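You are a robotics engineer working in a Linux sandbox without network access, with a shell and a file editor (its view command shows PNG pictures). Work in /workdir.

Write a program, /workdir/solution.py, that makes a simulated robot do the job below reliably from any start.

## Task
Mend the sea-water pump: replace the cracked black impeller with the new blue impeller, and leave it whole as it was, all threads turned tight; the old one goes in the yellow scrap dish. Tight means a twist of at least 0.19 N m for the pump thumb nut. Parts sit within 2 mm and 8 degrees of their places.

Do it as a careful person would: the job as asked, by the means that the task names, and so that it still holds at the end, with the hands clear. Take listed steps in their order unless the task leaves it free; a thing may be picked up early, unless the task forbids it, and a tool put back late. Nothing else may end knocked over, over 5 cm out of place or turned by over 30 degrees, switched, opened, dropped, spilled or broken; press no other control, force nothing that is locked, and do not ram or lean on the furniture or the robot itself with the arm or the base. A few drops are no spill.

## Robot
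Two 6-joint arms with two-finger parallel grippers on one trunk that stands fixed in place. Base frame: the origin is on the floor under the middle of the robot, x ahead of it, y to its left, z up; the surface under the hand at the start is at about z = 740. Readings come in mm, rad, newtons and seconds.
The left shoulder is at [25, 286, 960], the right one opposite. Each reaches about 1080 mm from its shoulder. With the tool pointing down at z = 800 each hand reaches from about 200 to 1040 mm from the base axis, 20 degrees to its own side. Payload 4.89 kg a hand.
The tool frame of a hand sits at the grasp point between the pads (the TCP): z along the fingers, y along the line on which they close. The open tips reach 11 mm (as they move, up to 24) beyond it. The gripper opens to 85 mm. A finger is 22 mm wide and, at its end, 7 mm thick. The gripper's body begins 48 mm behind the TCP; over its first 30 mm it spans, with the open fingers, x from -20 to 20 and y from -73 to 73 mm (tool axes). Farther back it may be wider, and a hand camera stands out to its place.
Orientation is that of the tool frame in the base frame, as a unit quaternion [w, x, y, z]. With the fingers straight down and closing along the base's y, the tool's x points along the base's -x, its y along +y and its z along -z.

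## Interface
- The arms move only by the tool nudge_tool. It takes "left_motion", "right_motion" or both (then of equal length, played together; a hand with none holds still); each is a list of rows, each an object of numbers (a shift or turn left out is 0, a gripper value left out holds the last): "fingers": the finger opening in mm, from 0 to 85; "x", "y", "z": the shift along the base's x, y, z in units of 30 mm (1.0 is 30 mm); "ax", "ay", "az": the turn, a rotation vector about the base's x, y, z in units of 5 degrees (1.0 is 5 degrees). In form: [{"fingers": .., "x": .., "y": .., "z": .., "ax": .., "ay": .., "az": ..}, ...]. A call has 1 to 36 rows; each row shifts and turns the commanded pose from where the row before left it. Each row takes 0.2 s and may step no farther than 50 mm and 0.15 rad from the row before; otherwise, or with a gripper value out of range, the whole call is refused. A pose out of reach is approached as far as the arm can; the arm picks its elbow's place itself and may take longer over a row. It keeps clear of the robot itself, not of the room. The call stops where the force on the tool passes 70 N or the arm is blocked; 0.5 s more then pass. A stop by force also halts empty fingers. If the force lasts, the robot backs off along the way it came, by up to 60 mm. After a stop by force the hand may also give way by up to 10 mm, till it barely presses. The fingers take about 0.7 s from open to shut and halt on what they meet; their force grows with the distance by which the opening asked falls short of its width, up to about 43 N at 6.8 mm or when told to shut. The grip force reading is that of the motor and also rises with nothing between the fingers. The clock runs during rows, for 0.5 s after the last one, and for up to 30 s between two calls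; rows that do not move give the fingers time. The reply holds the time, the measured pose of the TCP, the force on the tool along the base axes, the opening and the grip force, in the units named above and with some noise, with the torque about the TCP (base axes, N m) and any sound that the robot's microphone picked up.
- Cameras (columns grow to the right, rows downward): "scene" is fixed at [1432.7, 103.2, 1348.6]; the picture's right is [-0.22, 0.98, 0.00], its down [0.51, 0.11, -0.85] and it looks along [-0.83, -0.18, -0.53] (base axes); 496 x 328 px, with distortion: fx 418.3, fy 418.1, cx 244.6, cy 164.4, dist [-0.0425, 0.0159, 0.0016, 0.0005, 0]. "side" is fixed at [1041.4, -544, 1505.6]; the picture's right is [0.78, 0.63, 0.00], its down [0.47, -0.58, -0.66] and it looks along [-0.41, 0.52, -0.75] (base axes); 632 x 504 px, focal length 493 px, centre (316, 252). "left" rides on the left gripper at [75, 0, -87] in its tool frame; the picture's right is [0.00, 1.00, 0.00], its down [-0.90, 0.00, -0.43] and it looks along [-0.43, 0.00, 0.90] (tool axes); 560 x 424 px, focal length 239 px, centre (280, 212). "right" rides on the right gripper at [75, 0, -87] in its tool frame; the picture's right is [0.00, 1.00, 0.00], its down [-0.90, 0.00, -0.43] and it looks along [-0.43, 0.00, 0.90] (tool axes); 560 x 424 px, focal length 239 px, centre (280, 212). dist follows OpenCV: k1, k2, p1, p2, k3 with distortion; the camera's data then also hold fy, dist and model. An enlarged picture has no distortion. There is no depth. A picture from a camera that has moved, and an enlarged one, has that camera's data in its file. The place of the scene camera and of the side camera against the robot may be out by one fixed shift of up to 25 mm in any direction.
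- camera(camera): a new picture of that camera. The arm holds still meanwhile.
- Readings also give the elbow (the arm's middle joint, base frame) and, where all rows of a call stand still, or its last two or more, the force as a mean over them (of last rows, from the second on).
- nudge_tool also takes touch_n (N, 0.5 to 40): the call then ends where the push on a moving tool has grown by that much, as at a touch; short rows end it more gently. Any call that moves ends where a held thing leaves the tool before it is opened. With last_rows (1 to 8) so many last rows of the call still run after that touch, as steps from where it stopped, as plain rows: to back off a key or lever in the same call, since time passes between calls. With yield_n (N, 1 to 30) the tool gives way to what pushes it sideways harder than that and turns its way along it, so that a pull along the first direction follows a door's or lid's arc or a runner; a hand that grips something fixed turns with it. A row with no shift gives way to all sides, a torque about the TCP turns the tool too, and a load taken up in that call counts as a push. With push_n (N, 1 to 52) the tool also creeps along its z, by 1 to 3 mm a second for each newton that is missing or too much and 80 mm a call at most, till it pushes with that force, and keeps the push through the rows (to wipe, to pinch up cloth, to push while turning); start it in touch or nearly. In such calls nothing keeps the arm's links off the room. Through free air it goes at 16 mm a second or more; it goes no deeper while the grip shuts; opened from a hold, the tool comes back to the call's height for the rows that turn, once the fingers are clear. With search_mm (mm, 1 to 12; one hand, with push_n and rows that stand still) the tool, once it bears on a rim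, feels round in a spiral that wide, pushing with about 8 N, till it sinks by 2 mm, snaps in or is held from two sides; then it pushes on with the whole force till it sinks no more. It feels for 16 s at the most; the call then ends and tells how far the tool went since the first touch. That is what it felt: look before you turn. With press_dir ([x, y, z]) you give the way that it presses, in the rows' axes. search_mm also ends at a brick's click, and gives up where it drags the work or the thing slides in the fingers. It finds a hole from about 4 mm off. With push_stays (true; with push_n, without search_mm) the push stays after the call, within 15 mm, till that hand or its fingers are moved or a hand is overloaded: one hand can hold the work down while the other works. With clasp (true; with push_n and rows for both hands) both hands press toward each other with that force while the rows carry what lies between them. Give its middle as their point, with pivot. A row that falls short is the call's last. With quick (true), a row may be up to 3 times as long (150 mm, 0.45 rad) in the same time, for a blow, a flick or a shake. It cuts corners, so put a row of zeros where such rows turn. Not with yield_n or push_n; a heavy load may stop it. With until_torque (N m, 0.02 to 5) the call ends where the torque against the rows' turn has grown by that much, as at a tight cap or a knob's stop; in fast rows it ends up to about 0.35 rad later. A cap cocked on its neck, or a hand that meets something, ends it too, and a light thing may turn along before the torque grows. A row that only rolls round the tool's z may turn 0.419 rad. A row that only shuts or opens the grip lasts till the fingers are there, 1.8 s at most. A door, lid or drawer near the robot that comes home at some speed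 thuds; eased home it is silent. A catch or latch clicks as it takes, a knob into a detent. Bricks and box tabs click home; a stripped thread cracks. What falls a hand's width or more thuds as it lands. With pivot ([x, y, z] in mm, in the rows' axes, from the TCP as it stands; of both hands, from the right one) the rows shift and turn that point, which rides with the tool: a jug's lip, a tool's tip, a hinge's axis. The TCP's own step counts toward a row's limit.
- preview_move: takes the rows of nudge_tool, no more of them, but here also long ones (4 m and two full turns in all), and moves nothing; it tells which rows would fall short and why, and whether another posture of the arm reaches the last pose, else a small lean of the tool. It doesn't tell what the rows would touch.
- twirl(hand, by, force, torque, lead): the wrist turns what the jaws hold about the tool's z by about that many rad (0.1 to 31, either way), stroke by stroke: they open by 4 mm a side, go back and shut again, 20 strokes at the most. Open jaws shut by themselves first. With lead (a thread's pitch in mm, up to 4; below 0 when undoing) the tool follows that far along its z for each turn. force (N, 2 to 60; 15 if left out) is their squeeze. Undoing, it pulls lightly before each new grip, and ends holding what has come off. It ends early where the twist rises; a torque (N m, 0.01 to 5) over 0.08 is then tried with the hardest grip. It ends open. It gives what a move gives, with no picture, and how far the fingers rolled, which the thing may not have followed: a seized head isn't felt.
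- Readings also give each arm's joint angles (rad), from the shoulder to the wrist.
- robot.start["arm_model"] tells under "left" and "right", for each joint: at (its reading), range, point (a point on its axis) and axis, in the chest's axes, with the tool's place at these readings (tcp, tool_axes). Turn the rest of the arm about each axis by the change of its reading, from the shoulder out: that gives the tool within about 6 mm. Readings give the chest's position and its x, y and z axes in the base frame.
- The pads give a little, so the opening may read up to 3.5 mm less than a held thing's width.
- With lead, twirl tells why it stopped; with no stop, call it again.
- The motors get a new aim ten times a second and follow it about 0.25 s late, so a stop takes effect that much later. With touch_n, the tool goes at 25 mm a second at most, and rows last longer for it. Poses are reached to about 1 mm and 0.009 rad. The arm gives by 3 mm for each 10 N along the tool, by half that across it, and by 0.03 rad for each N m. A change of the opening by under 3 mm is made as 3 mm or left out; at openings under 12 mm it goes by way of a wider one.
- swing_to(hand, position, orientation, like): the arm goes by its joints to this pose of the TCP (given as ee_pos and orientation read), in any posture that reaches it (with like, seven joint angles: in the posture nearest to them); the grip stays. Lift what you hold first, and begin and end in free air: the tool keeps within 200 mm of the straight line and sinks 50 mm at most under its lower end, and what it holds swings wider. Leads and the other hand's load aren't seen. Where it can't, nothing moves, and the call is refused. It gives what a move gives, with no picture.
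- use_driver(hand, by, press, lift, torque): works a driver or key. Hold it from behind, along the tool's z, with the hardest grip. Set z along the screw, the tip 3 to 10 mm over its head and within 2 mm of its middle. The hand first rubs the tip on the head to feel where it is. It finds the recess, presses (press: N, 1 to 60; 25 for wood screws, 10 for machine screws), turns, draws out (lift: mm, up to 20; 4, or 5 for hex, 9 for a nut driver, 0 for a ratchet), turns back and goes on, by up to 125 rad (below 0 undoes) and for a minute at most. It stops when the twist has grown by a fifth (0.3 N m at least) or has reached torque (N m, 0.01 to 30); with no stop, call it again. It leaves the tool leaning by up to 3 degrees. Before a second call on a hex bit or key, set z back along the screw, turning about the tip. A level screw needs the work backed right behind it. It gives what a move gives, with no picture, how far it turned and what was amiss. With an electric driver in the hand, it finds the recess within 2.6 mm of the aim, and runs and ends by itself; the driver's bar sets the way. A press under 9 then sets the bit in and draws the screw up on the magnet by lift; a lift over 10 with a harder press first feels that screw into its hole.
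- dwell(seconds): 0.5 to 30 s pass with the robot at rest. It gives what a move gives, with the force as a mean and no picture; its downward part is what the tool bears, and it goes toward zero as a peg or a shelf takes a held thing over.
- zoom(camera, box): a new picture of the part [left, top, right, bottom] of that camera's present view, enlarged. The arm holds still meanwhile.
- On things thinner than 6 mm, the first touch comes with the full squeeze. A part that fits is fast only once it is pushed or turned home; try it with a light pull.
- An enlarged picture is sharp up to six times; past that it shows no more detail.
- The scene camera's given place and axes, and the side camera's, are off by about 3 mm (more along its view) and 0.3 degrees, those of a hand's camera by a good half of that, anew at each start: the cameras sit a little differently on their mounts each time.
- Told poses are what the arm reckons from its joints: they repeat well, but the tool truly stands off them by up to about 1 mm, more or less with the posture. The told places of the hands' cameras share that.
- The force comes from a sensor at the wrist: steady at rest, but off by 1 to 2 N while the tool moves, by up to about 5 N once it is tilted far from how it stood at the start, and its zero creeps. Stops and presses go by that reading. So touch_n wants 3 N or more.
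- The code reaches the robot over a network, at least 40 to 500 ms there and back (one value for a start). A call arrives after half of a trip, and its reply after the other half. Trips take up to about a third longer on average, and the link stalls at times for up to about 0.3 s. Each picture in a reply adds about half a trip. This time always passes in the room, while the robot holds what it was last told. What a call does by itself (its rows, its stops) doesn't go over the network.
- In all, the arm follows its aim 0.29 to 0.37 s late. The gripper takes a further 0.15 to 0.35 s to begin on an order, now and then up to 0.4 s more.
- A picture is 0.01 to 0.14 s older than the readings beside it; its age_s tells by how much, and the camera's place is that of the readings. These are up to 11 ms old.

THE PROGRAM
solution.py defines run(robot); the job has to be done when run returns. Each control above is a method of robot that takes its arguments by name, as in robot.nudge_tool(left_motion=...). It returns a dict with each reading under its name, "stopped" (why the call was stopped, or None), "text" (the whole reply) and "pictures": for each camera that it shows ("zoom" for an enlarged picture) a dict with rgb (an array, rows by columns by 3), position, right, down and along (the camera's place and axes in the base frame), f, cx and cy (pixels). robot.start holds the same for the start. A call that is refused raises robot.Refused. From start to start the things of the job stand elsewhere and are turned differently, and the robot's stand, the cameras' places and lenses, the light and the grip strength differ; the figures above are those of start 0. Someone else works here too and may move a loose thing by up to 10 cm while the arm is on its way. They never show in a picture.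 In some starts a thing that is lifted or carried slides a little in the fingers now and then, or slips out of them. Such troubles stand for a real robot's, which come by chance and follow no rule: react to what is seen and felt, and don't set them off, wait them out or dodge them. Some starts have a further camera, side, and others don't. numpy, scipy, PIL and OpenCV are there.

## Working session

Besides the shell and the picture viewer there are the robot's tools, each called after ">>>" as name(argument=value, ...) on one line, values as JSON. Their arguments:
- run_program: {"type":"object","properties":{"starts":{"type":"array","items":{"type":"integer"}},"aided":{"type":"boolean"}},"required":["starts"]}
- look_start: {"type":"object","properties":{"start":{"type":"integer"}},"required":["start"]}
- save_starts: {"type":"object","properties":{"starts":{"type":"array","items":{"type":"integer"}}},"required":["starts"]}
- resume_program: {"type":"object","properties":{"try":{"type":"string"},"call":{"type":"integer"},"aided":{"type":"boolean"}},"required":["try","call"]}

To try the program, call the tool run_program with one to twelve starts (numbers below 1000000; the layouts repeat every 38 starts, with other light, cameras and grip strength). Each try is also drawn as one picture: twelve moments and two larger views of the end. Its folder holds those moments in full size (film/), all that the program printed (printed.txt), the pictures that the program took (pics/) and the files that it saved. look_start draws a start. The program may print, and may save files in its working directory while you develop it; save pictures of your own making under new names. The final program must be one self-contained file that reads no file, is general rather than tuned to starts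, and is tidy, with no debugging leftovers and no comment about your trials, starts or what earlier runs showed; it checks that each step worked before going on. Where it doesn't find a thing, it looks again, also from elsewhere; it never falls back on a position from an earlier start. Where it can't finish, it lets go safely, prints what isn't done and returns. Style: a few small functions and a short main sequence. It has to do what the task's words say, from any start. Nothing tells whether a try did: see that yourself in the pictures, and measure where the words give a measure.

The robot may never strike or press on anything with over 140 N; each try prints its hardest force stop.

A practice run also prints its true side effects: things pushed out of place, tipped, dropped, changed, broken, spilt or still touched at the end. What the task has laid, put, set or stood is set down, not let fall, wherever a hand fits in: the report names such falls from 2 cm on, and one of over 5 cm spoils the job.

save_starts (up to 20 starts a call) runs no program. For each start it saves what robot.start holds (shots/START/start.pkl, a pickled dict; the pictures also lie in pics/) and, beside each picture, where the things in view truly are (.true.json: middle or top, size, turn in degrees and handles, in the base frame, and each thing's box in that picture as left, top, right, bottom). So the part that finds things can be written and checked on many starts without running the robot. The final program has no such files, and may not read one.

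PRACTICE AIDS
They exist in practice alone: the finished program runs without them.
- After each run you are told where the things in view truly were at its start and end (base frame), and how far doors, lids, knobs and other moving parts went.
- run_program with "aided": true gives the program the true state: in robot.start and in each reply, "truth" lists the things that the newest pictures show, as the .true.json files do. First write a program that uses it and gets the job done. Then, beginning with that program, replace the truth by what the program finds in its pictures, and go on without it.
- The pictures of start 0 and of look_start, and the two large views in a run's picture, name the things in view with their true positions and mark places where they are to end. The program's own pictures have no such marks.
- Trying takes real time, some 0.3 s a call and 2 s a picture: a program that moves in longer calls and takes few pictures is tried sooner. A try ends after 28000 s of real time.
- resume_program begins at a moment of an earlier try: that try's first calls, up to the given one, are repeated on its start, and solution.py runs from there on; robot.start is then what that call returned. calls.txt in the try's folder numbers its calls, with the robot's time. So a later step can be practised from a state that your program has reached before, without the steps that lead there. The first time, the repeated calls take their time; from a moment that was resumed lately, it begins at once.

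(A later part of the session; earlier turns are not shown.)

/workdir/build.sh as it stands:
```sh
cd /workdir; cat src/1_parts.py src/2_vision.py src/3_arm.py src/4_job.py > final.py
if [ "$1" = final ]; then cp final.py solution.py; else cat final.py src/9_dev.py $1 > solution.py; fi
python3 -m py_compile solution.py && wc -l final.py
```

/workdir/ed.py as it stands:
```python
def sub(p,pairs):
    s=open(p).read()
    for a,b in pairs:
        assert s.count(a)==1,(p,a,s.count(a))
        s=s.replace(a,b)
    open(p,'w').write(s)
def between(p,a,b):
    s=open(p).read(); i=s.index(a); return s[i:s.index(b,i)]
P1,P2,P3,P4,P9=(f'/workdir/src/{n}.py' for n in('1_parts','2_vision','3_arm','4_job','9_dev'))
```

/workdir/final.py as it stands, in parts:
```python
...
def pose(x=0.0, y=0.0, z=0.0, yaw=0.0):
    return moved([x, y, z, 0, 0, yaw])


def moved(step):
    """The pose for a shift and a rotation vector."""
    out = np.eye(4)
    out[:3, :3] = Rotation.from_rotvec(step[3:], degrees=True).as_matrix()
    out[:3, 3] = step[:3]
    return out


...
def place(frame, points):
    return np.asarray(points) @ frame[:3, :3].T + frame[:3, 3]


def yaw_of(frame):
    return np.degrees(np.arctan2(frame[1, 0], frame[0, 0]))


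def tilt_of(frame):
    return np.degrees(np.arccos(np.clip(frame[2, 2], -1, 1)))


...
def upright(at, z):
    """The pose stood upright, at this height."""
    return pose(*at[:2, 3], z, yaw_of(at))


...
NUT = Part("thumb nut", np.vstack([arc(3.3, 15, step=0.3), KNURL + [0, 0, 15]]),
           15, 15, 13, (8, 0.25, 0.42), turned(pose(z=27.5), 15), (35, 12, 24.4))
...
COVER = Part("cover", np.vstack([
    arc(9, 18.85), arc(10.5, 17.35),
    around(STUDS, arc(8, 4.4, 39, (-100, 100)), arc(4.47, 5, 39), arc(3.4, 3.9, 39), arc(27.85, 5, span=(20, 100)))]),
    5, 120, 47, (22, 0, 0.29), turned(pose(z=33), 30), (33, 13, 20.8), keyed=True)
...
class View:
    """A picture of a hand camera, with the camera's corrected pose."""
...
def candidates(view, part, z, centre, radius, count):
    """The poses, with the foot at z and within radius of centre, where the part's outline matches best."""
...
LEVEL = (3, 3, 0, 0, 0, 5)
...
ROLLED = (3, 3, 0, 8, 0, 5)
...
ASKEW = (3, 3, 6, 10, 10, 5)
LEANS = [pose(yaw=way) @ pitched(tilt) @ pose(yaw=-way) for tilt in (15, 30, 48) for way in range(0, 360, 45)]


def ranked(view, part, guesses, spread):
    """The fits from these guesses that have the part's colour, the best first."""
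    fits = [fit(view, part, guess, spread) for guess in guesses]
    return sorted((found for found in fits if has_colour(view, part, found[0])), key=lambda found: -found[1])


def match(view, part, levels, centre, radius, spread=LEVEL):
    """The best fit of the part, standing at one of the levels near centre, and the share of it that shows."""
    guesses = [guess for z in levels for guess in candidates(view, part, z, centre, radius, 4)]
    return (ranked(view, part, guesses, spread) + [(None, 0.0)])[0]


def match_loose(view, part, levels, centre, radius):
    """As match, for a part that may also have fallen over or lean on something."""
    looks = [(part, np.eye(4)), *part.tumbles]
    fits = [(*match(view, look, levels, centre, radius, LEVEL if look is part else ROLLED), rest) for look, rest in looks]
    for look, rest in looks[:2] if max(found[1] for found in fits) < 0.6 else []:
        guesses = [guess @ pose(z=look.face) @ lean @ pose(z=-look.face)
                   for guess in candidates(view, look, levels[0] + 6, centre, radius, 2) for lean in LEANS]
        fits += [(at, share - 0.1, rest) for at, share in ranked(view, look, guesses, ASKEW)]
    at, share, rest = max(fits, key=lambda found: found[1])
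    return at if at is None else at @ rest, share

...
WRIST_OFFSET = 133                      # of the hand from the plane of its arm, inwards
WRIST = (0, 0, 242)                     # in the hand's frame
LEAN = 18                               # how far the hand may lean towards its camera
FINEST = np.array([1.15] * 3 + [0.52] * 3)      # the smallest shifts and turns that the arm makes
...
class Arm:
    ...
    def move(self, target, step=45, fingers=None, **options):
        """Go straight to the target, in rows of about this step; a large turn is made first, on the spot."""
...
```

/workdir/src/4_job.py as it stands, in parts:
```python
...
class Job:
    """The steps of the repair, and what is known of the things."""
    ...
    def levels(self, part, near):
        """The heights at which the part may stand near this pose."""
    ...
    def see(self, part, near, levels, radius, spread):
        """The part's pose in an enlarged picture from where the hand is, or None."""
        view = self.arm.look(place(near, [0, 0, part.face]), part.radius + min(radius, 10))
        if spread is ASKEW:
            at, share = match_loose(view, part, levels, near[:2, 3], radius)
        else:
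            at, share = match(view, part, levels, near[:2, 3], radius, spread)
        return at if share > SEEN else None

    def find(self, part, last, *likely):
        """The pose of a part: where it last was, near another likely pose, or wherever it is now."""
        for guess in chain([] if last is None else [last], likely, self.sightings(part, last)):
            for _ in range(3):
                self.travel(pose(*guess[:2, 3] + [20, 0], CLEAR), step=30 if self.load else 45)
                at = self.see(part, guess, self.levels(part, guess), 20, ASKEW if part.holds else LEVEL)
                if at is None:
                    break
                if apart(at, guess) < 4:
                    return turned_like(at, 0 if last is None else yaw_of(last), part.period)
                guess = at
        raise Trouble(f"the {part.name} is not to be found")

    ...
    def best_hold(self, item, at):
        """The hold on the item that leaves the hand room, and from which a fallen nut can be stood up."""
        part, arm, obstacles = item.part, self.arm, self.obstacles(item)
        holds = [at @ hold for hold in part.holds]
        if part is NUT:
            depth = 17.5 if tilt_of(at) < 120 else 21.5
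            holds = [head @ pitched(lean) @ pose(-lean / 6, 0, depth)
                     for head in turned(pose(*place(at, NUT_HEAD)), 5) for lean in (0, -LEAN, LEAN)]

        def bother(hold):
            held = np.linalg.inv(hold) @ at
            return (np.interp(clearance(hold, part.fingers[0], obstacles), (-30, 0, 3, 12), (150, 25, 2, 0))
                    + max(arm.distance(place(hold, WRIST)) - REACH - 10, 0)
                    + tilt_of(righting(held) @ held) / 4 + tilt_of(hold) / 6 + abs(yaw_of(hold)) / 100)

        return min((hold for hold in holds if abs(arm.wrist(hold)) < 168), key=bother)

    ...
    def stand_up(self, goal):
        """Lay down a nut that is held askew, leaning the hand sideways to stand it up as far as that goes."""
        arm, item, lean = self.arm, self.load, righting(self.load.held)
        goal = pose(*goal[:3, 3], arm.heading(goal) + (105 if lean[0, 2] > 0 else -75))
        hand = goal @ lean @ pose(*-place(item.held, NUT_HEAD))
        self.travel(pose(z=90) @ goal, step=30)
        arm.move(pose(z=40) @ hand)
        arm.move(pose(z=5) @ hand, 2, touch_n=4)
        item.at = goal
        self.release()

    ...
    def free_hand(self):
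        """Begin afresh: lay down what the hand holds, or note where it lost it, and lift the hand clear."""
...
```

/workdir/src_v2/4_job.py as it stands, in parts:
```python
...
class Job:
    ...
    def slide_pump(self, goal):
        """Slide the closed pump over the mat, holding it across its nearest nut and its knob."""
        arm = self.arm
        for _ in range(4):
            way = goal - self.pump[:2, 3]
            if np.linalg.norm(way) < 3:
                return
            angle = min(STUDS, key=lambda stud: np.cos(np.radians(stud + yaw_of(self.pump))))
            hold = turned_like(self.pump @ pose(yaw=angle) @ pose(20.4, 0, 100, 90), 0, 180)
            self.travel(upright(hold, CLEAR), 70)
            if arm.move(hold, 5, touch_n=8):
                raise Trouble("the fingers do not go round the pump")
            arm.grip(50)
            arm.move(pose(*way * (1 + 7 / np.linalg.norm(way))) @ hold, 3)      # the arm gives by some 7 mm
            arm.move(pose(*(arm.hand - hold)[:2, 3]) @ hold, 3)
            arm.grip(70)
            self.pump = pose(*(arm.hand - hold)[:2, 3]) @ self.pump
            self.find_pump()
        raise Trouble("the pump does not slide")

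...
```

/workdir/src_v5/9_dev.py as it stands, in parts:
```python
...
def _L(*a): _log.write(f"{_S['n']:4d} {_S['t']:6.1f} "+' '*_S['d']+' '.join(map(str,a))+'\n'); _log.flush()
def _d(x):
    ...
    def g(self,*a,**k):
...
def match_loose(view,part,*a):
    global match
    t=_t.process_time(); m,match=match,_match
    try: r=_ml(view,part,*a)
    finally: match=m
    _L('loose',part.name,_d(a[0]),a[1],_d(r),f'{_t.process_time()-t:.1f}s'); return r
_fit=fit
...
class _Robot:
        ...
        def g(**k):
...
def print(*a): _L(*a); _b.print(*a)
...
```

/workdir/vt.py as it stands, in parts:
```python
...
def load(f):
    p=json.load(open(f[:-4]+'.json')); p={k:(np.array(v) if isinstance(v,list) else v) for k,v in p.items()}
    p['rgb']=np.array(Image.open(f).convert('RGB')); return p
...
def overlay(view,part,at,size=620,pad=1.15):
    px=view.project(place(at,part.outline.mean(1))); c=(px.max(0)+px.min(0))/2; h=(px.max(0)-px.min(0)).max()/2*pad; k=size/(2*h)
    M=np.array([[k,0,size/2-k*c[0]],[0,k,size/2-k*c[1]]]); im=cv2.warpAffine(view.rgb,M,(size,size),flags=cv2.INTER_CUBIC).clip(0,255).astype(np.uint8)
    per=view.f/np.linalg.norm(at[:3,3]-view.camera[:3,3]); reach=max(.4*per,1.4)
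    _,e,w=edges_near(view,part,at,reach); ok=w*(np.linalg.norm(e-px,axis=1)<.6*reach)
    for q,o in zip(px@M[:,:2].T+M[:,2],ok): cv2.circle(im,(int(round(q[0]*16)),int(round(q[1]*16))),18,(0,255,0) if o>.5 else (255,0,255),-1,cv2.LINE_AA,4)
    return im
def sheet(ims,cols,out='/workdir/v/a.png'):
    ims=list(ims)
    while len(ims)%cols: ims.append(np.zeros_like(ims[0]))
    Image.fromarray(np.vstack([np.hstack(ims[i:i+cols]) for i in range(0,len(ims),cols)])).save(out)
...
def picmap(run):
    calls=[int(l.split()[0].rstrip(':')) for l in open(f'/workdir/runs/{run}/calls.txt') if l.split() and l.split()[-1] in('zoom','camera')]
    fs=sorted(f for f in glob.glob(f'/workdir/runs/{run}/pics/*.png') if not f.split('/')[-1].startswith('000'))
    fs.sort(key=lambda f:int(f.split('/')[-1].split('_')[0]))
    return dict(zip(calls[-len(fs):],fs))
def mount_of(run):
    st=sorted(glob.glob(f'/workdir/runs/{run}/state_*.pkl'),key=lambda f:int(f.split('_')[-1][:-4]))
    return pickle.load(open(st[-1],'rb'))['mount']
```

View /workdir/v/a.png

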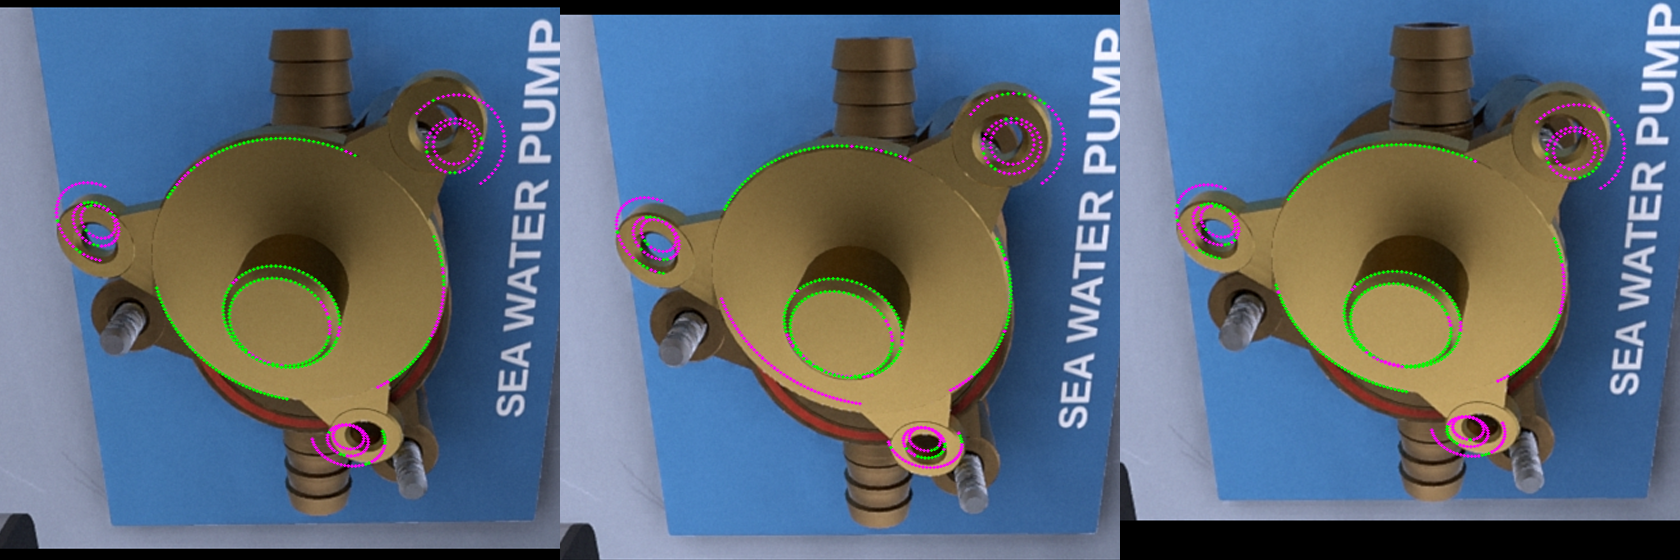

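```bash
cd /workdir && python3 - <<'EOF'
from ed import *
sub(P2,[('''        fits += [(at, share - 0.1, rest) for at, share in ranked(view, look, guesses, ASKEW)]
''','''        for _ in range(3):
            leaning = ranked(view, look, guesses, ASKEW)[:3]
            fits += [(at, share - 0.1, rest) for at, share in leaning]
            guesses = [at @ pose(yaw=yaw) for at, _ in leaning for yaw in (-8, -4, 4, 8)]
''')])
sub(P4,[('''        holds = [at @ hold for hold in part.holds]
        if part is NUT:
''','''        holds = [at @ hold for hold in part.holds]
        holds += [pose(*place(hold, PADS), yaw_of(hold)) @ pose(*-PADS) for hold in holds]      # with the hand upright
        if part is NUT:
''')])
sub(P3,[('''WRIST = (0, 0, 242)                     # in the hand's frame
''','''WRIST = np.array([0, 0, 242])           # in the hand's frame
PADS = np.array([0, 0, -18])            # where they press, in the hand's frame
''')])
EOF
cat > h13.py <<'EOF'
from vt import *
run='031_start20'; pm=picmap(run); M=mount_of(run)
for l in open(f'runs/{run}/log.txt'):
    m=re.match(r' *(\d+) .* loose cover \(821.00 837.00\) \[(.*?)\] (.*)',l)
    if m:
        c=int(m.group(1)); v=View(load(pm[c]),M); t=time.time()
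        at,sh=match_loose(v,COVER,[821,837],np.array(m.group(2).split(),float),20); print(c,at[:3,3],round(yaw_of(at),1),round(tilt_of(at),1),round(sh,2),round(time.time()-t,1),'| was',m.group(3))
EOF
python3 h13.py
```

```text
319 [818.07   3.62 828.59] 109.7 15.8 0.75 1.9 | was (<816.4 4.1 830.6 y109.3 t18.8> 0.34) 2.0s
369 [818.15   3.56 828.7 ] 109.7 15.8 0.76 1.9 | was (<818.5 3.0 821.0 y111.2> 0.23) 2.1s
417 [818.02   3.51 828.47] 109.7 15.8 0.76 1.8 | was (<818.0 3.5 828.5 y109.7 t15.8> 0.76) 2.1s
419 [817.91   3.47 829.15] 109.7 15.8 0.77 1.9 | was (<817.9 3.5 829.3 y104.8 t15.8> 0.41) 1.8s
433 [817.96   3.37 828.56] 109.7 15.7 0.79 2.0 | was (<815.8 3.8 830.5 y108.1 t19.5> 0.29) 1.8s
435 [818.01   3.8  828.75] 109.7 15.8 0.77 1.9 | was (<816.3 4.3 830.7 y109.0 t19.0> 0.35) 2.0s
481 [817.99   3.74 828.72] 109.7 15.8 0.77 1.8 | was (<818.0 3.7 828.7 y109.7 t15.8> 0.77) 1.7s
495 [818.15   3.75 828.64] 109.7 15.8 0.75 1.8 | was (<818.9 0.4 837.0 y106.9> 0.27) 1.4s
497 [818.     3.88 828.73] 109.7 15.8 0.78 1.8 | was (<819.4 0.7 837.0 y107.6> 0.26) 1.9s
543 [817.95   3.73 828.84] 109.7 15.8 0.76 1.8 | was (<818.0 3.7 828.8 y109.7 t15.8> 0.76) 1.7s
557 [818.05   3.64 828.89] 109.7 15.7 0.78 1.9 | was (<818.1 3.6 828.9 y109.7 t15.7> 0.78) 1.8s
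571 [817.96   3.64 829.1 ] 109.7 15.8 0.77 2.7 | was (<818.0 3.6 829.2 y104.6 t15.7> 0.41) 2.0s
585 [817.74   3.61 828.92] 109.7 15.8 0.77 1.9 | was (<817.7 3.6 828.9 y109.7 t15.8> 0.77) 1.7s
```

```bash
cd /workdir && cat > h14.py <<'EOF'
from vt import *
run='029_start20'; pm=picmap(run); M=mount_of(run); out=[]
for l in open(f'runs/{run}/log.txt'):
    m=re.match(r' *(\d+) .* loose thumb nut \((.*?)\) \[(.*?)\] \((.*) ([-\d.]+)\) ',l)
    if m and .19<float(m.group(5))<.6:
        c=int(m.group(1)); v=View(load(pm[c]),M)
        at,sh=match_loose(v,NUT,[float(z) for z in m.group(2).split()],np.array(m.group(3).split(),float),20)
        if at is not None and sh>.3: print(c,at[:3,3],round(tilt_of(at),1),round(sh,2),'| was',m.group(4),m.group(5),flush=True)
EOF
timeout 550 python3 h14.py
```

```text
425 [899.34 129.68 761.38] 90.1 0.41 | was <878.2 121.5 761.4 y-85.6 t90.0> 0.38
429 [899.58 129.68 761.4 ] 90.0 0.44 | was <899.7 129.7 761.4 y-83.7 t90.0> 0.43
431 [899.2  123.09 761.39] 90.0 0.5 | was <899.2 123.1 761.4 y-87.0 t90.0> 0.50
433 [898.94 123.57 761.4 ] 90.0 0.5 | was <899.0 123.6 761.4 y-86.8 t90.0> 0.49
653 [838.02 -34.53 773.4 ] 90.0 0.3 | was <832.9 -33.5 773.3 y169.4 t89.9> 0.29
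693 [846.69 -42.94 773.38] 90.0 0.39 | was <846.7 -42.9 773.4 y-179.0 t90.0> 0.40
741 [846.06 -43.09 773.38] 90.0 0.4 | was <846.1 -43.1 773.4 y-179.0 t90.0> 0.40
787 [846.45 -43.42 773.38] 90.0 0.36 | was <846.4 -43.4 773.4 y-179.0 t90.0> 0.36
791 [843.89 -41.24 773.36] 90.0 0.34 | was <844.0 -40.9 773.4 y179.2 t90.2> 0.34
839 [840.38 -42.69 773.34] 90.0 0.37 | was <840.4 -42.7 773.3 y178.5 t90.0> 0.37
843 [832.83 -33.27 773.38] 89.9 0.32 | was <832.8 -33.2 773.4 y169.9 t89.9> 0.32
883 [842.65 -42.65 773.4 ] 90.0 0.37 | was <842.6 -42.7 773.4 y-1.7 t90.0> 0.37
931 [846.49 -43.21 773.37] 90.0 0.39 | was <846.5 -43.2 773.4 y-178.5 t90.0> 0.40
933 [840.82 -41.21 773.36] 90.0 0.39 | was <840.8 -41.2 773.4 y178.1 t90.0> 0.39
981 [846.83 -42.77 773.37] 90.0 0.41 | was <846.8 -42.8 773.4 y-178.7 t90.0> 0.40
983 [846.97 -41.91 773.35] 89.9 0.38 | was <847.0 -41.9 773.3 y-177.6 t89.9> 0.38
1035 [839.94 -42.66 773.41] 90.1 0.36 | was <839.9 -42.7 773.4 y179.2 t90.1> 0.36
1041 [833.19 -32.81 773.38] 89.9 0.31 | was <833.2 -32.8 773.4 y172.1 t89.9> 0.30
1085 [846.57 -43.19 773.39] 90.1 0.37 | was <846.6 -43.2 773.4 y-179.3 t90.1> 0.37
1133 [840.95 -42.63 773.39] 90.0 0.36 | was <841.0 -42.6 773.4 y178.5 t90.0> 0.37
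1178 [815.96 148.3  761.26] 90.0 0.59 | was <816.0 148.3 761.3 y-178.3 t90.0> 0.59
1261 [884.99 151.28 761.38] 89.9 0.59 | was <885.0 151.3 761.4 y3.3 t89.9> 0.59
1387 [822.9  132.51 750.76] 2.2 0.59 | was <822.8 132.6 750.9 y-0.0 t2.3> 0.59
1443 [828.38 -25.16 831.55] 48.4 0.79 | was <843.1 -51.9 773.3 y3.7 t89.7> 0.32
1542 [823.83 132.81 750.8 ] 1.8 0.58 | was <824.1 132.9 750.4 y0.3 t1.2> 0.58
1624 [836.08 292.16 752.4 ] 90.0 0.56 | was <836.1 292.2 752.4 y22.6 t90.0> 0.57
1626 [832.78 290.85 752.36] 89.9 0.56 | was <832.8 290.8 752.4 y22.0 t89.9> 0.56
1751 [822.42 133.58 750.15] 1.5 0.58 | was <822.4 133.6 750.2 y0.4 t1.5> 0.58
```

```bash
cd /workdir && (cat <<'EOF'
RUN,CALL='024_start20',251
DROPS=[('cover','pump cover',xy,z,t) for xy,z,t in (((-8,5),890,0),((-5,-3),885,0),((-25,12),890,5),((-50,25),890,0),((-95,40),890,8),((-75,70),890,0),((-200,100),890,15))]
EOF
cat x6.py) > x.py; sh build.sh x.py
```

```text
1003 final.py
```

>>> resume_program(try="024_start20", call=251, aided=true)

```text
start 20: the program ran to its end; ended at 1443 s after 646 calls; force stops 0; side effects: none; picture: runs/032_start20/film.png
truly, at the start (base frame, mm): new blue impeller middle [647.0, 120.0, 760.0], turned 54.0 degrees; pump chamber middle [845.0, -4.0, 808.0], turned 180.0 degrees; pump cover middle [845.0, -4.0, 830.0], turned 180.0 degrees; pump thumb nut middle [845.0, -34.0, 833.0], turned 180.0 degrees; pump thumb nut middle [879.0, 24.0, 833.0], turned 180.0 degrees; pump thumb nut middle [811.0, 24.0, 833.0], turned 180.0 degrees; yellow scrap dish inside top [545.0, 10.0, 753.0], turned 180.0 degrees; pump leaflet middle [856.0, -267.0, 873.0], turned -179.0 degrees; yellow scrap dish middle [545.0, 10.0, 761.0], turned 180.0 degrees
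truly, at the end (base frame, mm): new blue impeller middle [830.0, 7.0, 806.0], turned 60.0 degrees; pump chamber middle [831.0, -3.0, 808.0], turned -180.0 degrees; pump cover middle [820.0, 18.0, 838.0], turned -67.0 degrees; pump thumb nut middle [844.0, 170.0, 756.0], turned 146.0 degrees; pump thumb nut middle [802.0, 169.0, 756.0], turned 88.0 degrees; pump thumb nut middle [823.0, 133.0, 756.0], turned 104.0 degrees; cracked black impeller middle [545.0, 10.0, 764.0], turned 180.0 degrees; yellow scrap dish inside top [544.0, 10.0, 753.0], turned 180.0 degrees; pump pedestal middle [830.0, 7.0, 793.0], turned -180.0 degrees; pump kit board middle [844.0, 30.0, 744.0], turned 180.0 degrees; pump leaflet middle [856.0, -267.0, 873.0], turned -179.0 degrees; yellow scrap dish middle [544.0, 10.0, 761.0], turned 180.0 degrees
DROP pump cover (-8, 5) 890 0 [821.  12.] [(829, 11, 836, -167, 17)]
Trouble: the cover is not upright in the fingers.
RECOVERED 267 312 [(830, -2, 830, -179, 0)]
DROP pump cover (-5, -3) 885 0 [824.   4.] [(819, -5, 840, -161, 15)]
Trouble: the cover is not upright in the fingers.
RECOVERED 330 375 [(838, 12, 830, -60, 0)]
DROP pump cover (-25, 12) 890 5 [804.  19.] [(820, 18, 838, -67, 23)]
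Trouble: the cover is not to be found.
Trouble: the cover is not to be found.
Trouble: the cover is not to be found.
Trouble: the cover is not to be found.
Trouble: the cover is not to be found.
Trouble: the cover is not to be found.
Trouble: the cover is not to be found.
Trouble: the cover is not to be found.
Trouble: the cover is not to be found.
Trouble: the cover is not to be found.
FAILED 393 895 [(820, 18, 838, -67, 23)]
```

```bash
cd /workdir && grep -E "loose cover \(821" runs/032_start20/log.txt | sed 's/  */ /g' | cut -c1-150 | head -8; cat > h13.py <<'EOF'
from vt import *
run='032_start20'; pm=picmap(run); M=mount_of(run); ims=[]
for l in open(f'runs/{run}/log.txt'):
    m=re.match(r' *(\d+) .* loose cover \(821.00 837.00\) \[(.*?)\] (.*)',l)
    if m and int(m.group(1))>393 and len(ims)<2:
        c=int(m.group(1)); v=View(load(pm[c]),M); t=time.time(); cen=np.array(m.group(2).split(),float)
        at,sh=match_loose(v,COVER,[821,837],cen,20); print(c,at[:3,3],round(yaw_of(at),1),round(tilt_of(at),1),round(sh,2),round(time.time()-t,1),'| was',m.group(3))
        print([ (g[:2,3].round(1),round(yaw_of(g))) for g in candidates(v,COVER,827,cen,20,4)])
        ims.append(overlay(v,COVER,at,700,1.5))
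sheet(ims,2)
EOF
python3 h13.py
```

```text
 277 502.9 loose cover (821.00 837.00) [829.15 7.39] (<824.2 20.5 829.2 y13.4 t16.5> 0.75) 1.6s
 279 505.6 loose cover (821.00 837.00) [824.16 20.54] (<823.8 20.5 828.3 y13.1 t13.9> 0.42) 1.7s
 340 584.5 loose cover (821.00 837.00) [829.06 7.4 ] (<816.1 1.1 828.0 y19.0 t14.7> 0.62) 2.5s
 342 588.0 loose cover (821.00 837.00) [816.08 1.06] (<815.9 0.8 828.2 y19.1 t14.7> 0.61) 2.2s
 403 669.9 loose cover (821.00 837.00) [829.15 7.19] (<808.5 16.0 831.2 y112.7 t22.5> 0.80) 2.1s
 405 673.1 loose cover (821.00 837.00) [808.49 15.96] (<807.2 16.7 831.9 y113.0 t26.4> 0.35) 1.9s
 451 744.3 loose cover (821.00 837.00) [829.15 7.13] (<808.6 15.7 830.9 y112.7 t22.6> 0.79) 2.6s
 453 748.1 loose cover (821.00 837.00) [808.61 15.75] (<812.7 11.1 837.0 y109.1> 0.25) 2.6s
403 [808.49  15.96 831.21] 112.7 22.5 0.8 2.1 | was (<808.5 16.0 831.2 y112.7 t22.5> 0.80) 2.1s
[(array([809.1,  17. ]), 113), (array([813.1,  14.6]), 105), (array([835.8,   0.5]), 65), (array([817.8,  13.8]), 97)]
405 [807.16  16.73 831.9 ] 113.0 26.4 0.36 1.6 | was (<807.2 16.7 831.9 y113.0 t26.4> 0.35) 1.9s
[(array([806.5,  16.3]), 115), (array([800.2,  17.1]), 4), (array([818.3,   9.3]), 32), (array([812. ,  15.5]), 107)]
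```

View /workdir/v/a.png

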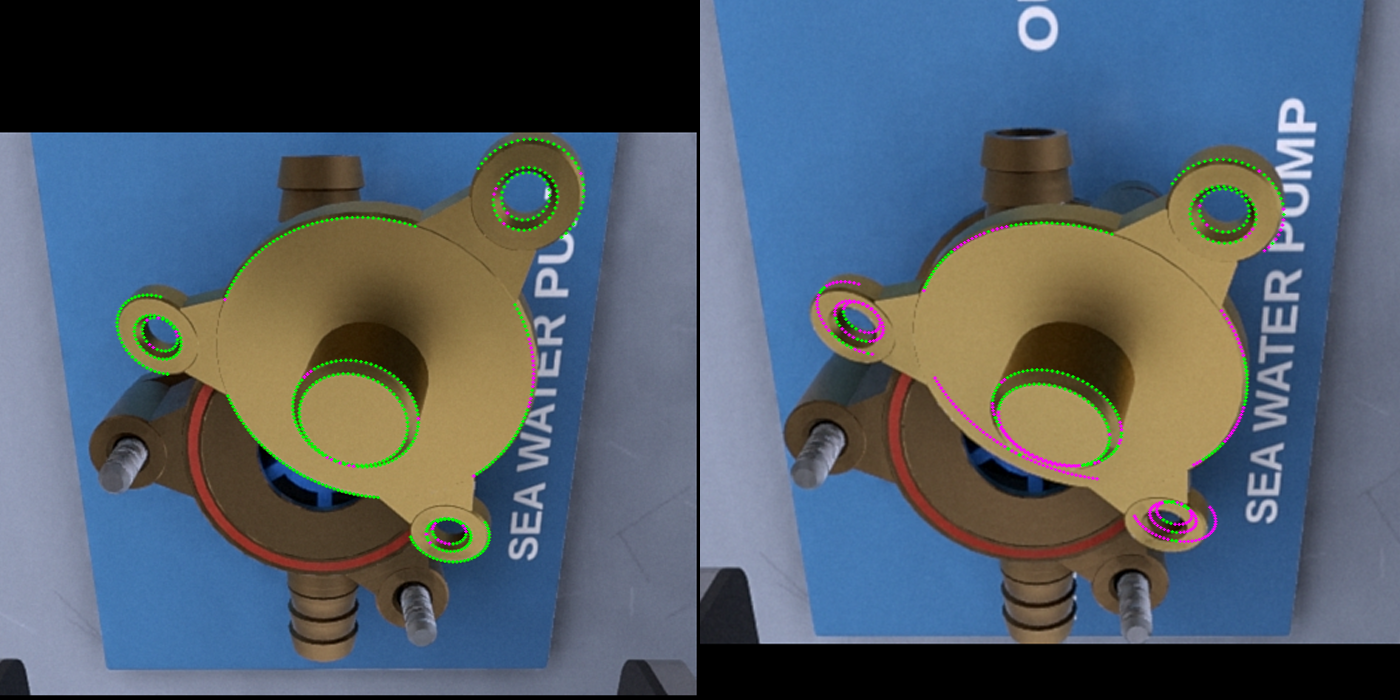

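```bash
cd /workdir && python3 - <<'EOF'
from ed import *
sub(P2,[('''            guesses = [at @ pose(yaw=yaw) for at, _ in leaning for yaw in (-8, -4, 4, 8)]
''','''            guesses = [at @ nudge for at, _ in leaning for nudge in NUDGES]
'''),
('''for way in range(0, 360, 45)]
''','''for way in range(0, 360, 45)]
NUDGES = [moved(angle * axis) for angle in (-8, -4, 4, 8) for axis in np.eye(6)[3:]]
'''),
('for _ in range(3):\n            leaning','for _ in range(4):\n            leaning'),
('ASKEW)[:3]','ASKEW)[:2]')])
sub(P4,[('''        arm.move(pose(z=5) @ hand, 2, touch_n=4)
        item.at = goal
''','''        arm.move(pose(z=5) @ hand, 2, touch_n=4)
        item.at = upright(hand @ item.held, goal[2, 3])
''')])
EOF
cat > h13.py <<'EOF'
from vt import *
for run in ('031_start20','032_start20'):
  pm=picmap(run); M=mount_of(run); ims=[]
  for l in open(f'runs/{run}/log.txt'):
    m=re.match(r' *(\d+) .* loose cover \(821.00 837.00\) \[(.*?)\] (.*)',l)
    if m and int(m.group(1))<600:
        c=int(m.group(1)); v=View(load(pm[c]),M); t=time.time(); cen=np.array(m.group(2).split(),float)
        at,sh=match_loose(v,COVER,[821,837],cen,20); print(c,at[:3,3],round(yaw_of(at),1),round(tilt_of(at),1),round(sh,2),round(time.time()-t,1),'| was',m.group(3))
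EOF
python3 h13.py
```

```text
319 [818.07   3.62 828.58] 109.7 15.8 0.75 2.6 | was (<816.4 4.1 830.6 y109.3 t18.8> 0.34) 2.0s
369 [818.15   3.56 828.73] 109.7 15.8 0.76 2.4 | was (<818.5 3.0 821.0 y111.2> 0.23) 2.1s
417 [818.02   3.51 828.47] 109.7 15.8 0.76 2.5 | was (<818.0 3.5 828.5 y109.7 t15.8> 0.76) 2.1s
419 [817.91   3.47 829.15] 109.7 15.8 0.77 2.5 | was (<817.9 3.5 829.3 y104.8 t15.8> 0.41) 1.8s
433 [817.96   3.37 828.53] 109.7 15.7 0.79 2.5 | was (<815.8 3.8 830.5 y108.1 t19.5> 0.29) 1.8s
435 [818.     3.8  828.75] 109.7 15.8 0.77 2.6 | was (<816.3 4.3 830.7 y109.0 t19.0> 0.35) 2.0s
481 [817.99   3.75 828.73] 109.7 15.8 0.77 3.3 | was (<818.0 3.7 828.7 y109.7 t15.8> 0.77) 1.7s
495 [818.15   3.74 828.64] 109.7 15.8 0.75 4.1 | was (<818.9 0.4 837.0 y106.9> 0.27) 1.4s
497 [818.     3.88 828.73] 109.7 15.8 0.78 2.5 | was (<819.4 0.7 837.0 y107.6> 0.26) 1.9s
543 [817.95   3.73 828.84] 109.7 15.8 0.76 3.2 | was (<818.0 3.7 828.8 y109.7 t15.8> 0.76) 1.7s
557 [818.05   3.64 828.89] 109.7 15.7 0.78 4.1 | was (<818.1 3.6 828.9 y109.7 t15.7> 0.78) 1.8s
571 [817.96   3.64 829.1 ] 109.7 15.8 0.77 2.7 | was (<818.0 3.6 829.2 y104.6 t15.7> 0.41) 2.0s
585 [817.73   3.61 828.93] 109.7 15.8 0.77 2.6 | was (<817.7 3.6 828.9 y109.7 t15.8> 0.77) 1.7s
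277 [824.16  20.54 829.23] 13.4 16.5 0.75 2.9 | was (<824.2 20.5 829.2 y13.4 t16.5> 0.75) 1.6s
279 [824.13  20.46 829.14] 13.4 16.5 0.73 3.1 | was (<823.8 20.5 828.3 y13.1 t13.9> 0.42) 1.7s
340 [816.08   1.06 828.  ] 19.0 14.7 0.62 2.7 | was (<816.1 1.1 828.0 y19.0 t14.7> 0.62) 2.5s
342 [815.94   0.84 828.16] 19.1 14.7 0.61 4.2 | was (<815.9 0.8 828.2 y19.1 t14.7> 0.61) 2.2s
403 [808.49  15.96 831.21] 112.7 22.5 0.8 3.3 | was (<808.5 16.0 831.2 y112.7 t22.5> 0.80) 2.1s
405 [808.45  15.82 831.31] 112.7 22.6 0.74 2.7 | was (<807.2 16.7 831.9 y113.0 t26.4> 0.35) 1.9s
451 [808.61  15.75 830.95] 112.7 22.6 0.79 3.0 | was (<808.6 15.7 830.9 y112.7 t22.6> 0.79) 2.6s
453 [812.7   11.07 837.  ] 109.1 0.0 0.25 2.6 | was (<812.7 11.1 837.0 y109.1> 0.25) 2.6s
499 [808.56  16.09 831.34] 112.7 22.5 0.79 2.6 | was (<808.6 16.1 831.3 y112.7 t22.5> 0.79) 2.5s
501 [812.68  11.11 837.  ] 109.2 0.0 0.24 2.6 | was (<812.7 11.1 837.0 y109.2> 0.24) 2.5s
553 [808.53  15.89 831.26] 112.7 22.6 0.79 2.7 | was (<808.5 15.9 831.3 y112.7 t22.6> 0.79) 1.9s
555 [808.56  16.   831.43] 112.7 22.6 0.73 2.6 | was (<807.3 16.9 831.9 y113.0 t26.3> 0.37) 2.1s
```

```bash
cd /workdir && python3 - <<'EOF'
from ed import *
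old=between(P2,'def match_loose','    at, share, rest = max')
new='''def match_loose(view, part, levels, near, radius):
    """As match, for a part near this pose that may also have fallen over or lean on something."""
    looks, centre = [(part, np.eye(4)), *part.tumbles], near[:2, 3]
    fits = [(*match(view, look, levels, centre, radius, LEVEL if look is part else ROLLED), rest)
            for look, rest in looks]
    for look, rest in looks[:2] if max(found[1] for found in fits) < 0.6 else []:
        guesses = [near] + [guess @ pose(z=look.face) @ lean @ pose(z=-look.face)
                            for guess in candidates(view, look, levels[0] + 6, centre, radius, 3) for lean in LEANS]
        for _ in range(4):
            leaning = ranked(view, look, guesses, ASKEW)[:2]
            fits += [(at, share - 0.1, rest) for at, share in leaning]
            guesses = [at @ nudge for at, _ in leaning for nudge in NUDGES]
'''
sub(P2,[(old,new)])
sub(P4,[('match_loose(view, part, levels, near[:2, 3], radius)','match_loose(view, part, levels, near, radius)')])
sub(P9,[("_L('loose',part.name,_d(a[0]),a[1],","_L('loose',part.name,_d(a[0]),a[1][:2,3],")])
EOF
(cat <<'EOF'
RUN,CALL='024_start20',251
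DROPS=[('cover','pump cover',xy,z,t) for xy,z,t in (((-25,12),890,5),((-5,-3),885,0),((-50,25),890,0),((-95,40),890,8),((-75,70),890,0),((-200,100),890,15))]
EOF
cat x6.py) > x.py; sh build.sh x.py
```

```text
1005 final.py
```

>>> resume_program(try="024_start20", call=251, aided=true)

```text
start 20: the program ran to its end; ended at 1520 s after 553 calls; force stops 0; side effects: none; picture: runs/033_start20/film.png
truly, at the start (base frame, mm): new blue impeller middle [647.0, 120.0, 760.0], turned 54.0 degrees; pump chamber middle [845.0, -4.0, 808.0], turned 180.0 degrees; pump cover middle [845.0, -4.0, 830.0], turned 180.0 degrees; pump thumb nut middle [845.0, -34.0, 833.0], turned 180.0 degrees; pump thumb nut middle [879.0, 24.0, 833.0], turned 180.0 degrees; pump thumb nut middle [811.0, 24.0, 833.0], turned 180.0 degrees; yellow scrap dish inside top [545.0, 10.0, 753.0], turned 180.0 degrees; pump leaflet middle [856.0, -267.0, 873.0], turned -179.0 degrees; yellow scrap dish middle [545.0, 10.0, 761.0], turned 180.0 degrees
truly, at the end (base frame, mm): new blue impeller middle [830.0, 7.0, 806.0], turned 60.0 degrees; pump chamber middle [831.0, -3.0, 808.0], turned -180.0 degrees; pump cover middle [730.0, 10.0, 758.0], turned 37.0 degrees; pump thumb nut middle [844.0, 170.0, 756.0], turned 146.0 degrees; pump thumb nut middle [802.0, 169.0, 756.0], turned 88.0 degrees; pump thumb nut middle [823.0, 133.0, 756.0], turned 104.0 degrees; cracked black impeller middle [545.0, 10.0, 764.0], turned 180.0 degrees; yellow scrap dish inside top [544.0, 10.0, 753.0], turned 180.0 degrees; pump pedestal middle [830.0, 7.0, 793.0], turned -180.0 degrees; pump kit board middle [844.0, 30.0, 744.0], turned 180.0 degrees; pump leaflet middle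 [856.0, -267.0, 873.0], turned -179.0 degrees; yellow scrap dish middle [544.0, 10.0, 761.0], turned 180.0 degrees
DROP pump cover (-25, 12) 890 5 [804.  19.] [(814, 6, 837, -175, 23)]
Trouble: the cover is not upright in the fingers.
RECOVERED 267 312 [(830, -2, 830, -179, 0)]
DROP pump cover (-5, -3) 885 0 [824.   4.] [(825, -4, 846, -174, 0)]
RECOVERED 330 360 [(830, -3, 830, -180, 0)]
DROP pump cover (-50, 25) 890 0 [779.  32.] [(730, 10, 758, 37, 180)]
Trouble: the cover is not to be found.
Trouble: the cover is not to be found.
Trouble: the cover is not to be found.
Trouble: the cover is not to be found.
Trouble: the cover is not to be found.
Trouble: the cover is not to be found.
Trouble: the cover is not to be found.
Trouble: the cover is not to be found.
Trouble: the cover is not to be found.
Trouble: the cover is not to be found.
FAILED 378 802 [(730, 10, 758, 37, 180)]
```

```bash
cd /workdir && (cat <<'EOF'
RUN,CALL='024_start20',251
DROPS=[('cover','pump cover',xy,z,t) for xy,z,t in (((-95,40),890,3),((-80,68),890,0),((-125,20),890,0),((-200,100),890,12))]
EOF
cat x6.py) > x.py; sed -i 's/for _ in range(10):\n            try/XX/' src/4_job.py; cat >> x.py <<'EOF'
_att=Job.attempt
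def _attempt(self, step, *items):
    for _ in range(4):
        try:
            self.free_hand(); step(*items); return True
        except (Trouble, self.arm.robot.Refused) as trouble:
            print(f"Trouble: {trouble}.")
    return False
Job.attempt=_attempt
EOF
tail -10 x.py > x7.py; sh build.sh x.py; cat x7.py
```

```text
1005 final.py
        if not ok: break
_att=Job.attempt
def _attempt(self, step, *items):
    for _ in range(4):
        try:
            self.free_hand(); step(*items); return True
        except (Trouble, self.arm.robot.Refused) as trouble:
            print(f"Trouble: {trouble}.")
    return False
Job.attempt=_attempt
```

>>> resume_program(try="024_start20", call=251, aided=true)

```text
start 20: the program ran to its end; ended at 735 s after 186 calls; force stops 0; side effects: none; picture: runs/034_start20/film.png
truly, at the start (base frame, mm): new blue impeller middle [647.0, 120.0, 760.0], turned 54.0 degrees; pump chamber middle [845.0, -4.0, 808.0], turned 180.0 degrees; pump cover middle [845.0, -4.0, 830.0], turned 180.0 degrees; pump thumb nut middle [845.0, -34.0, 833.0], turned 180.0 degrees; pump thumb nut middle [879.0, 24.0, 833.0], turned 180.0 degrees; pump thumb nut middle [811.0, 24.0, 833.0], turned 180.0 degrees; yellow scrap dish inside top [545.0, 10.0, 753.0], turned 180.0 degrees; pump leaflet middle [856.0, -267.0, 873.0], turned -179.0 degrees; yellow scrap dish middle [545.0, 10.0, 761.0], turned 180.0 degrees
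truly, at the end (base frame, mm): pump chamber middle [831.0, -3.0, 808.0], turned -180.0 degrees; pump cover middle [831.0, -2.0, 830.0], turned -179.0 degrees; pump thumb nut middle [844.0, 170.0, 756.0], turned 146.0 degrees; pump thumb nut middle [802.0, 169.0, 756.0], turned 88.0 degrees; pump thumb nut middle [823.0, 133.0, 756.0], turned 104.0 degrees; cracked black impeller middle [545.0, 10.0, 764.0], turned 180.0 degrees; yellow scrap dish inside top [544.0, 10.0, 753.0], turned 180.0 degrees; pump pedestal middle [830.0, 7.0, 793.0], turned -180.0 degrees; pump kit board middle [844.0, 30.0, 744.0], turned 180.0 degrees; pump leaflet middle [856.0, -267.0, 873.0], turned -179.0 degrees; yellow scrap dish middle [544.0, 10.0, 761.0], turned 180.0 degrees
DROP pump cover (-95, 40) 890 3 [734.  47.] [(724, 37, 768, 175, 15)]
Trouble: the cover is not upright in the fingers.
RECOVERED 267 303 [(830, -2, 830, -179, 0)]
DROP pump cover (-80, 68) 890 0 [749.  75.] [(753, 66, 770, -160, 0)]
RECOVERED 321 342 [(830, -2, 830, -179, 0)]
DROP pump cover (-125, 20) 890 0 [704.  26.] [(701, 17, 763, 166, 12)]
Trouble: the cover is not upright in the fingers.
RECOVERED 360 394 [(831, -2, 830, -180, 0)]
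DROP pump cover (-200, 100) 890 12 [628. 106.] [(627, 96, 758, -162, 0)]
RECOVERED 412 435 [(831, -2, 830, -179, 0)]
```

```bash
cd /workdir && sed -i 1d x7.py && ls runs/024_start20/state_18*.pkl runs/024_start20/state_1[5-7]*.pkl; (cat <<'EOF'
RUN,CALL='024_start20',185
DROPS=[('new','new blue impeller',xy,z,t) for xy,z,t in (((-200,110),890,8),((-95,40),890,3),((-70,45),890,0),((-3,2),870,0),((-200,110),870,20),((-12,6),890,0))]
DROPS+=[('chamber','pump chamber',xy,z,t) for xy,z,t in (((-200,20),890,5),((-130,20),890,0),((-1,1),875,2),((-6,3),885,0),((-25,5),890,0))]
EOF
cat x6.py x7.py) > x.py; sh build.sh x.py
```

```text
runs/024_start20/state_153.pkl
runs/024_start20/state_161.pkl
runs/024_start20/state_174.pkl
runs/024_start20/state_185.pkl
1005 final.py
```

>>> resume_program(try="024_start20", call=185, aided=true)

```text
start 20: the program ran to its end; ended at 780 s after 278 calls; force stops 0; side effects: none; picture: runs/035_start20/film.png
truly, at the start (base frame, mm): new blue impeller middle [647.0, 120.0, 760.0], turned 54.0 degrees; pump chamber middle [845.0, -4.0, 808.0], turned 180.0 degrees; pump cover middle [845.0, -4.0, 830.0], turned 180.0 degrees; pump thumb nut middle [845.0, -34.0, 833.0], turned 180.0 degrees; pump thumb nut middle [879.0, 24.0, 833.0], turned 180.0 degrees; pump thumb nut middle [811.0, 24.0, 833.0], turned 180.0 degrees; yellow scrap dish inside top [545.0, 10.0, 753.0], turned 180.0 degrees; pump leaflet middle [856.0, -267.0, 873.0], turned -179.0 degrees; yellow scrap dish middle [545.0, 10.0, 761.0], turned 180.0 degrees
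truly, at the end (base frame, mm): new blue impeller middle [809.0, 18.0, 815.0], turned 58.0 degrees; pump chamber middle [672.0, -17.0, 762.0], turned -180.0 degrees; pump cover middle [735.0, 127.0, 758.0], turned -180.0 degrees; pump thumb nut middle [844.0, 170.0, 756.0], turned 146.0 degrees; pump thumb nut middle [802.0, 169.0, 756.0], turned 88.0 degrees; pump thumb nut middle [823.0, 133.0, 756.0], turned 104.0 degrees; cracked black impeller middle [545.0, 10.0, 764.0], turned 180.0 degrees; yellow scrap dish inside top [544.0, 10.0, 753.0], turned 180.0 degrees; pump pedestal middle [830.0, 7.0, 793.0], turned -180.0 degrees; pump kit board middle [844.0, 30.0, 744.0], turned 180.0 degrees; pump leaflet middle [856.0, -267.0, 873.0], turned -179.0 degrees; yellow scrap dish middle [544.0, 10.0, 761.0], turned 180.0 degrees
DROP new blue impeller (-200, 110) 890 8 [628. 116.] [(625, 118, 760, -1, 0)]
RECOVERED 202 226 [(830, 7, 806, -60, 0)]
DROP new blue impeller (-95, 40) 890 3 [734.  46.] [(671, 54, 760, -153, 180)]
RECOVERED 244 272 [(830, 7, 806, 120, 180)]
DROP new blue impeller (-70, 45) 890 0 [759.  52.] [(758, 51, 772, 106, 180)]
RECOVERED 290 312 [(830, 7, 806, 121, 180)]
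DROP new blue impeller (-3, 2) 870 0 [826.   9.] [(809, 18, 815, 58, 90)]
Trouble: the new impeller is not to be found.
Trouble: the new impeller is not to be found.
Trouble: the new impeller is not in the fingers.
Trouble: the new impeller is not in the fingers.
FAILED 330 460 [(809, 18, 815, 58, 90)]
```

```bash
cd /workdir && (cat <<'EOF'
RUN,CALL='024_start20',185
DROPS=[('new','',None,0,0)]
DROPS+=[('chamber','pump chamber',xy,z,t) for xy,z,t in (((-200,20),890,5),((-130,20),890,0),((-1,1),875,2),((-6,3),885,0),((-100,10),890,0),((-25,5),890,0))]
EOF
cat x6.py x7.py) > x.py; sh build.sh x.py
```

```text
1005 final.py
```

>>> resume_program(try="024_start20", call=185, aided=true)

```text
start 20: the program ran to its end; ended at 497 s after 72 calls; force stops 0; side effects: none; picture: runs/036_start20/film.png
truly, at the start (base frame, mm): new blue impeller middle [647.0, 120.0, 760.0], turned 54.0 degrees; pump chamber middle [845.0, -4.0, 808.0], turned 180.0 degrees; pump cover middle [845.0, -4.0, 830.0], turned 180.0 degrees; pump thumb nut middle [845.0, -34.0, 833.0], turned 180.0 degrees; pump thumb nut middle [879.0, 24.0, 833.0], turned 180.0 degrees; pump thumb nut middle [811.0, 24.0, 833.0], turned 180.0 degrees; yellow scrap dish inside top [545.0, 10.0, 753.0], turned 180.0 degrees; pump leaflet middle [856.0, -267.0, 873.0], turned -179.0 degrees; yellow scrap dish middle [545.0, 10.0, 761.0], turned 180.0 degrees
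truly, at the end (base frame, mm): new blue impeller middle [830.0, 7.0, 806.0], turned 1.0 degrees; pump chamber middle [685.0, 11.0, 764.0], turned 172.0 degrees; pump cover middle [735.0, 127.0, 758.0], turned -180.0 degrees; pump thumb nut middle [844.0, 170.0, 756.0], turned 146.0 degrees; pump thumb nut middle [802.0, 169.0, 756.0], turned 88.0 degrees; pump thumb nut middle [823.0, 133.0, 756.0], turned 104.0 degrees; cracked black impeller middle [542.0, 10.0, 764.0], turned -179.0 degrees; yellow scrap dish inside top [543.0, 10.0, 753.0], turned -180.0 degrees; pump pedestal middle [830.0, 7.0, 793.0], turned -180.0 degrees; pump kit board middle [844.0, 30.0, 744.0], turned 180.0 degrees; pump leaflet middle [856.0, -267.0, 873.0], turned -179.0 degrees; yellow scrap dish middle [543.0, 10.0, 761.0], turned -180.0 degrees
put on new True
DROP pump chamber (-200, 20) 890 5 [629.  26.] [(631, 13, 771, 179, 22)]
Trouble: the chamber is not in the fingers.
Trouble: the chamber is not in the fingers.
Trouble: the chamber is not in the fingers.
Trouble: the chamber is not in the fingers.
FAILED 224 254 [(685, 11, 764, 172, 6)]
```

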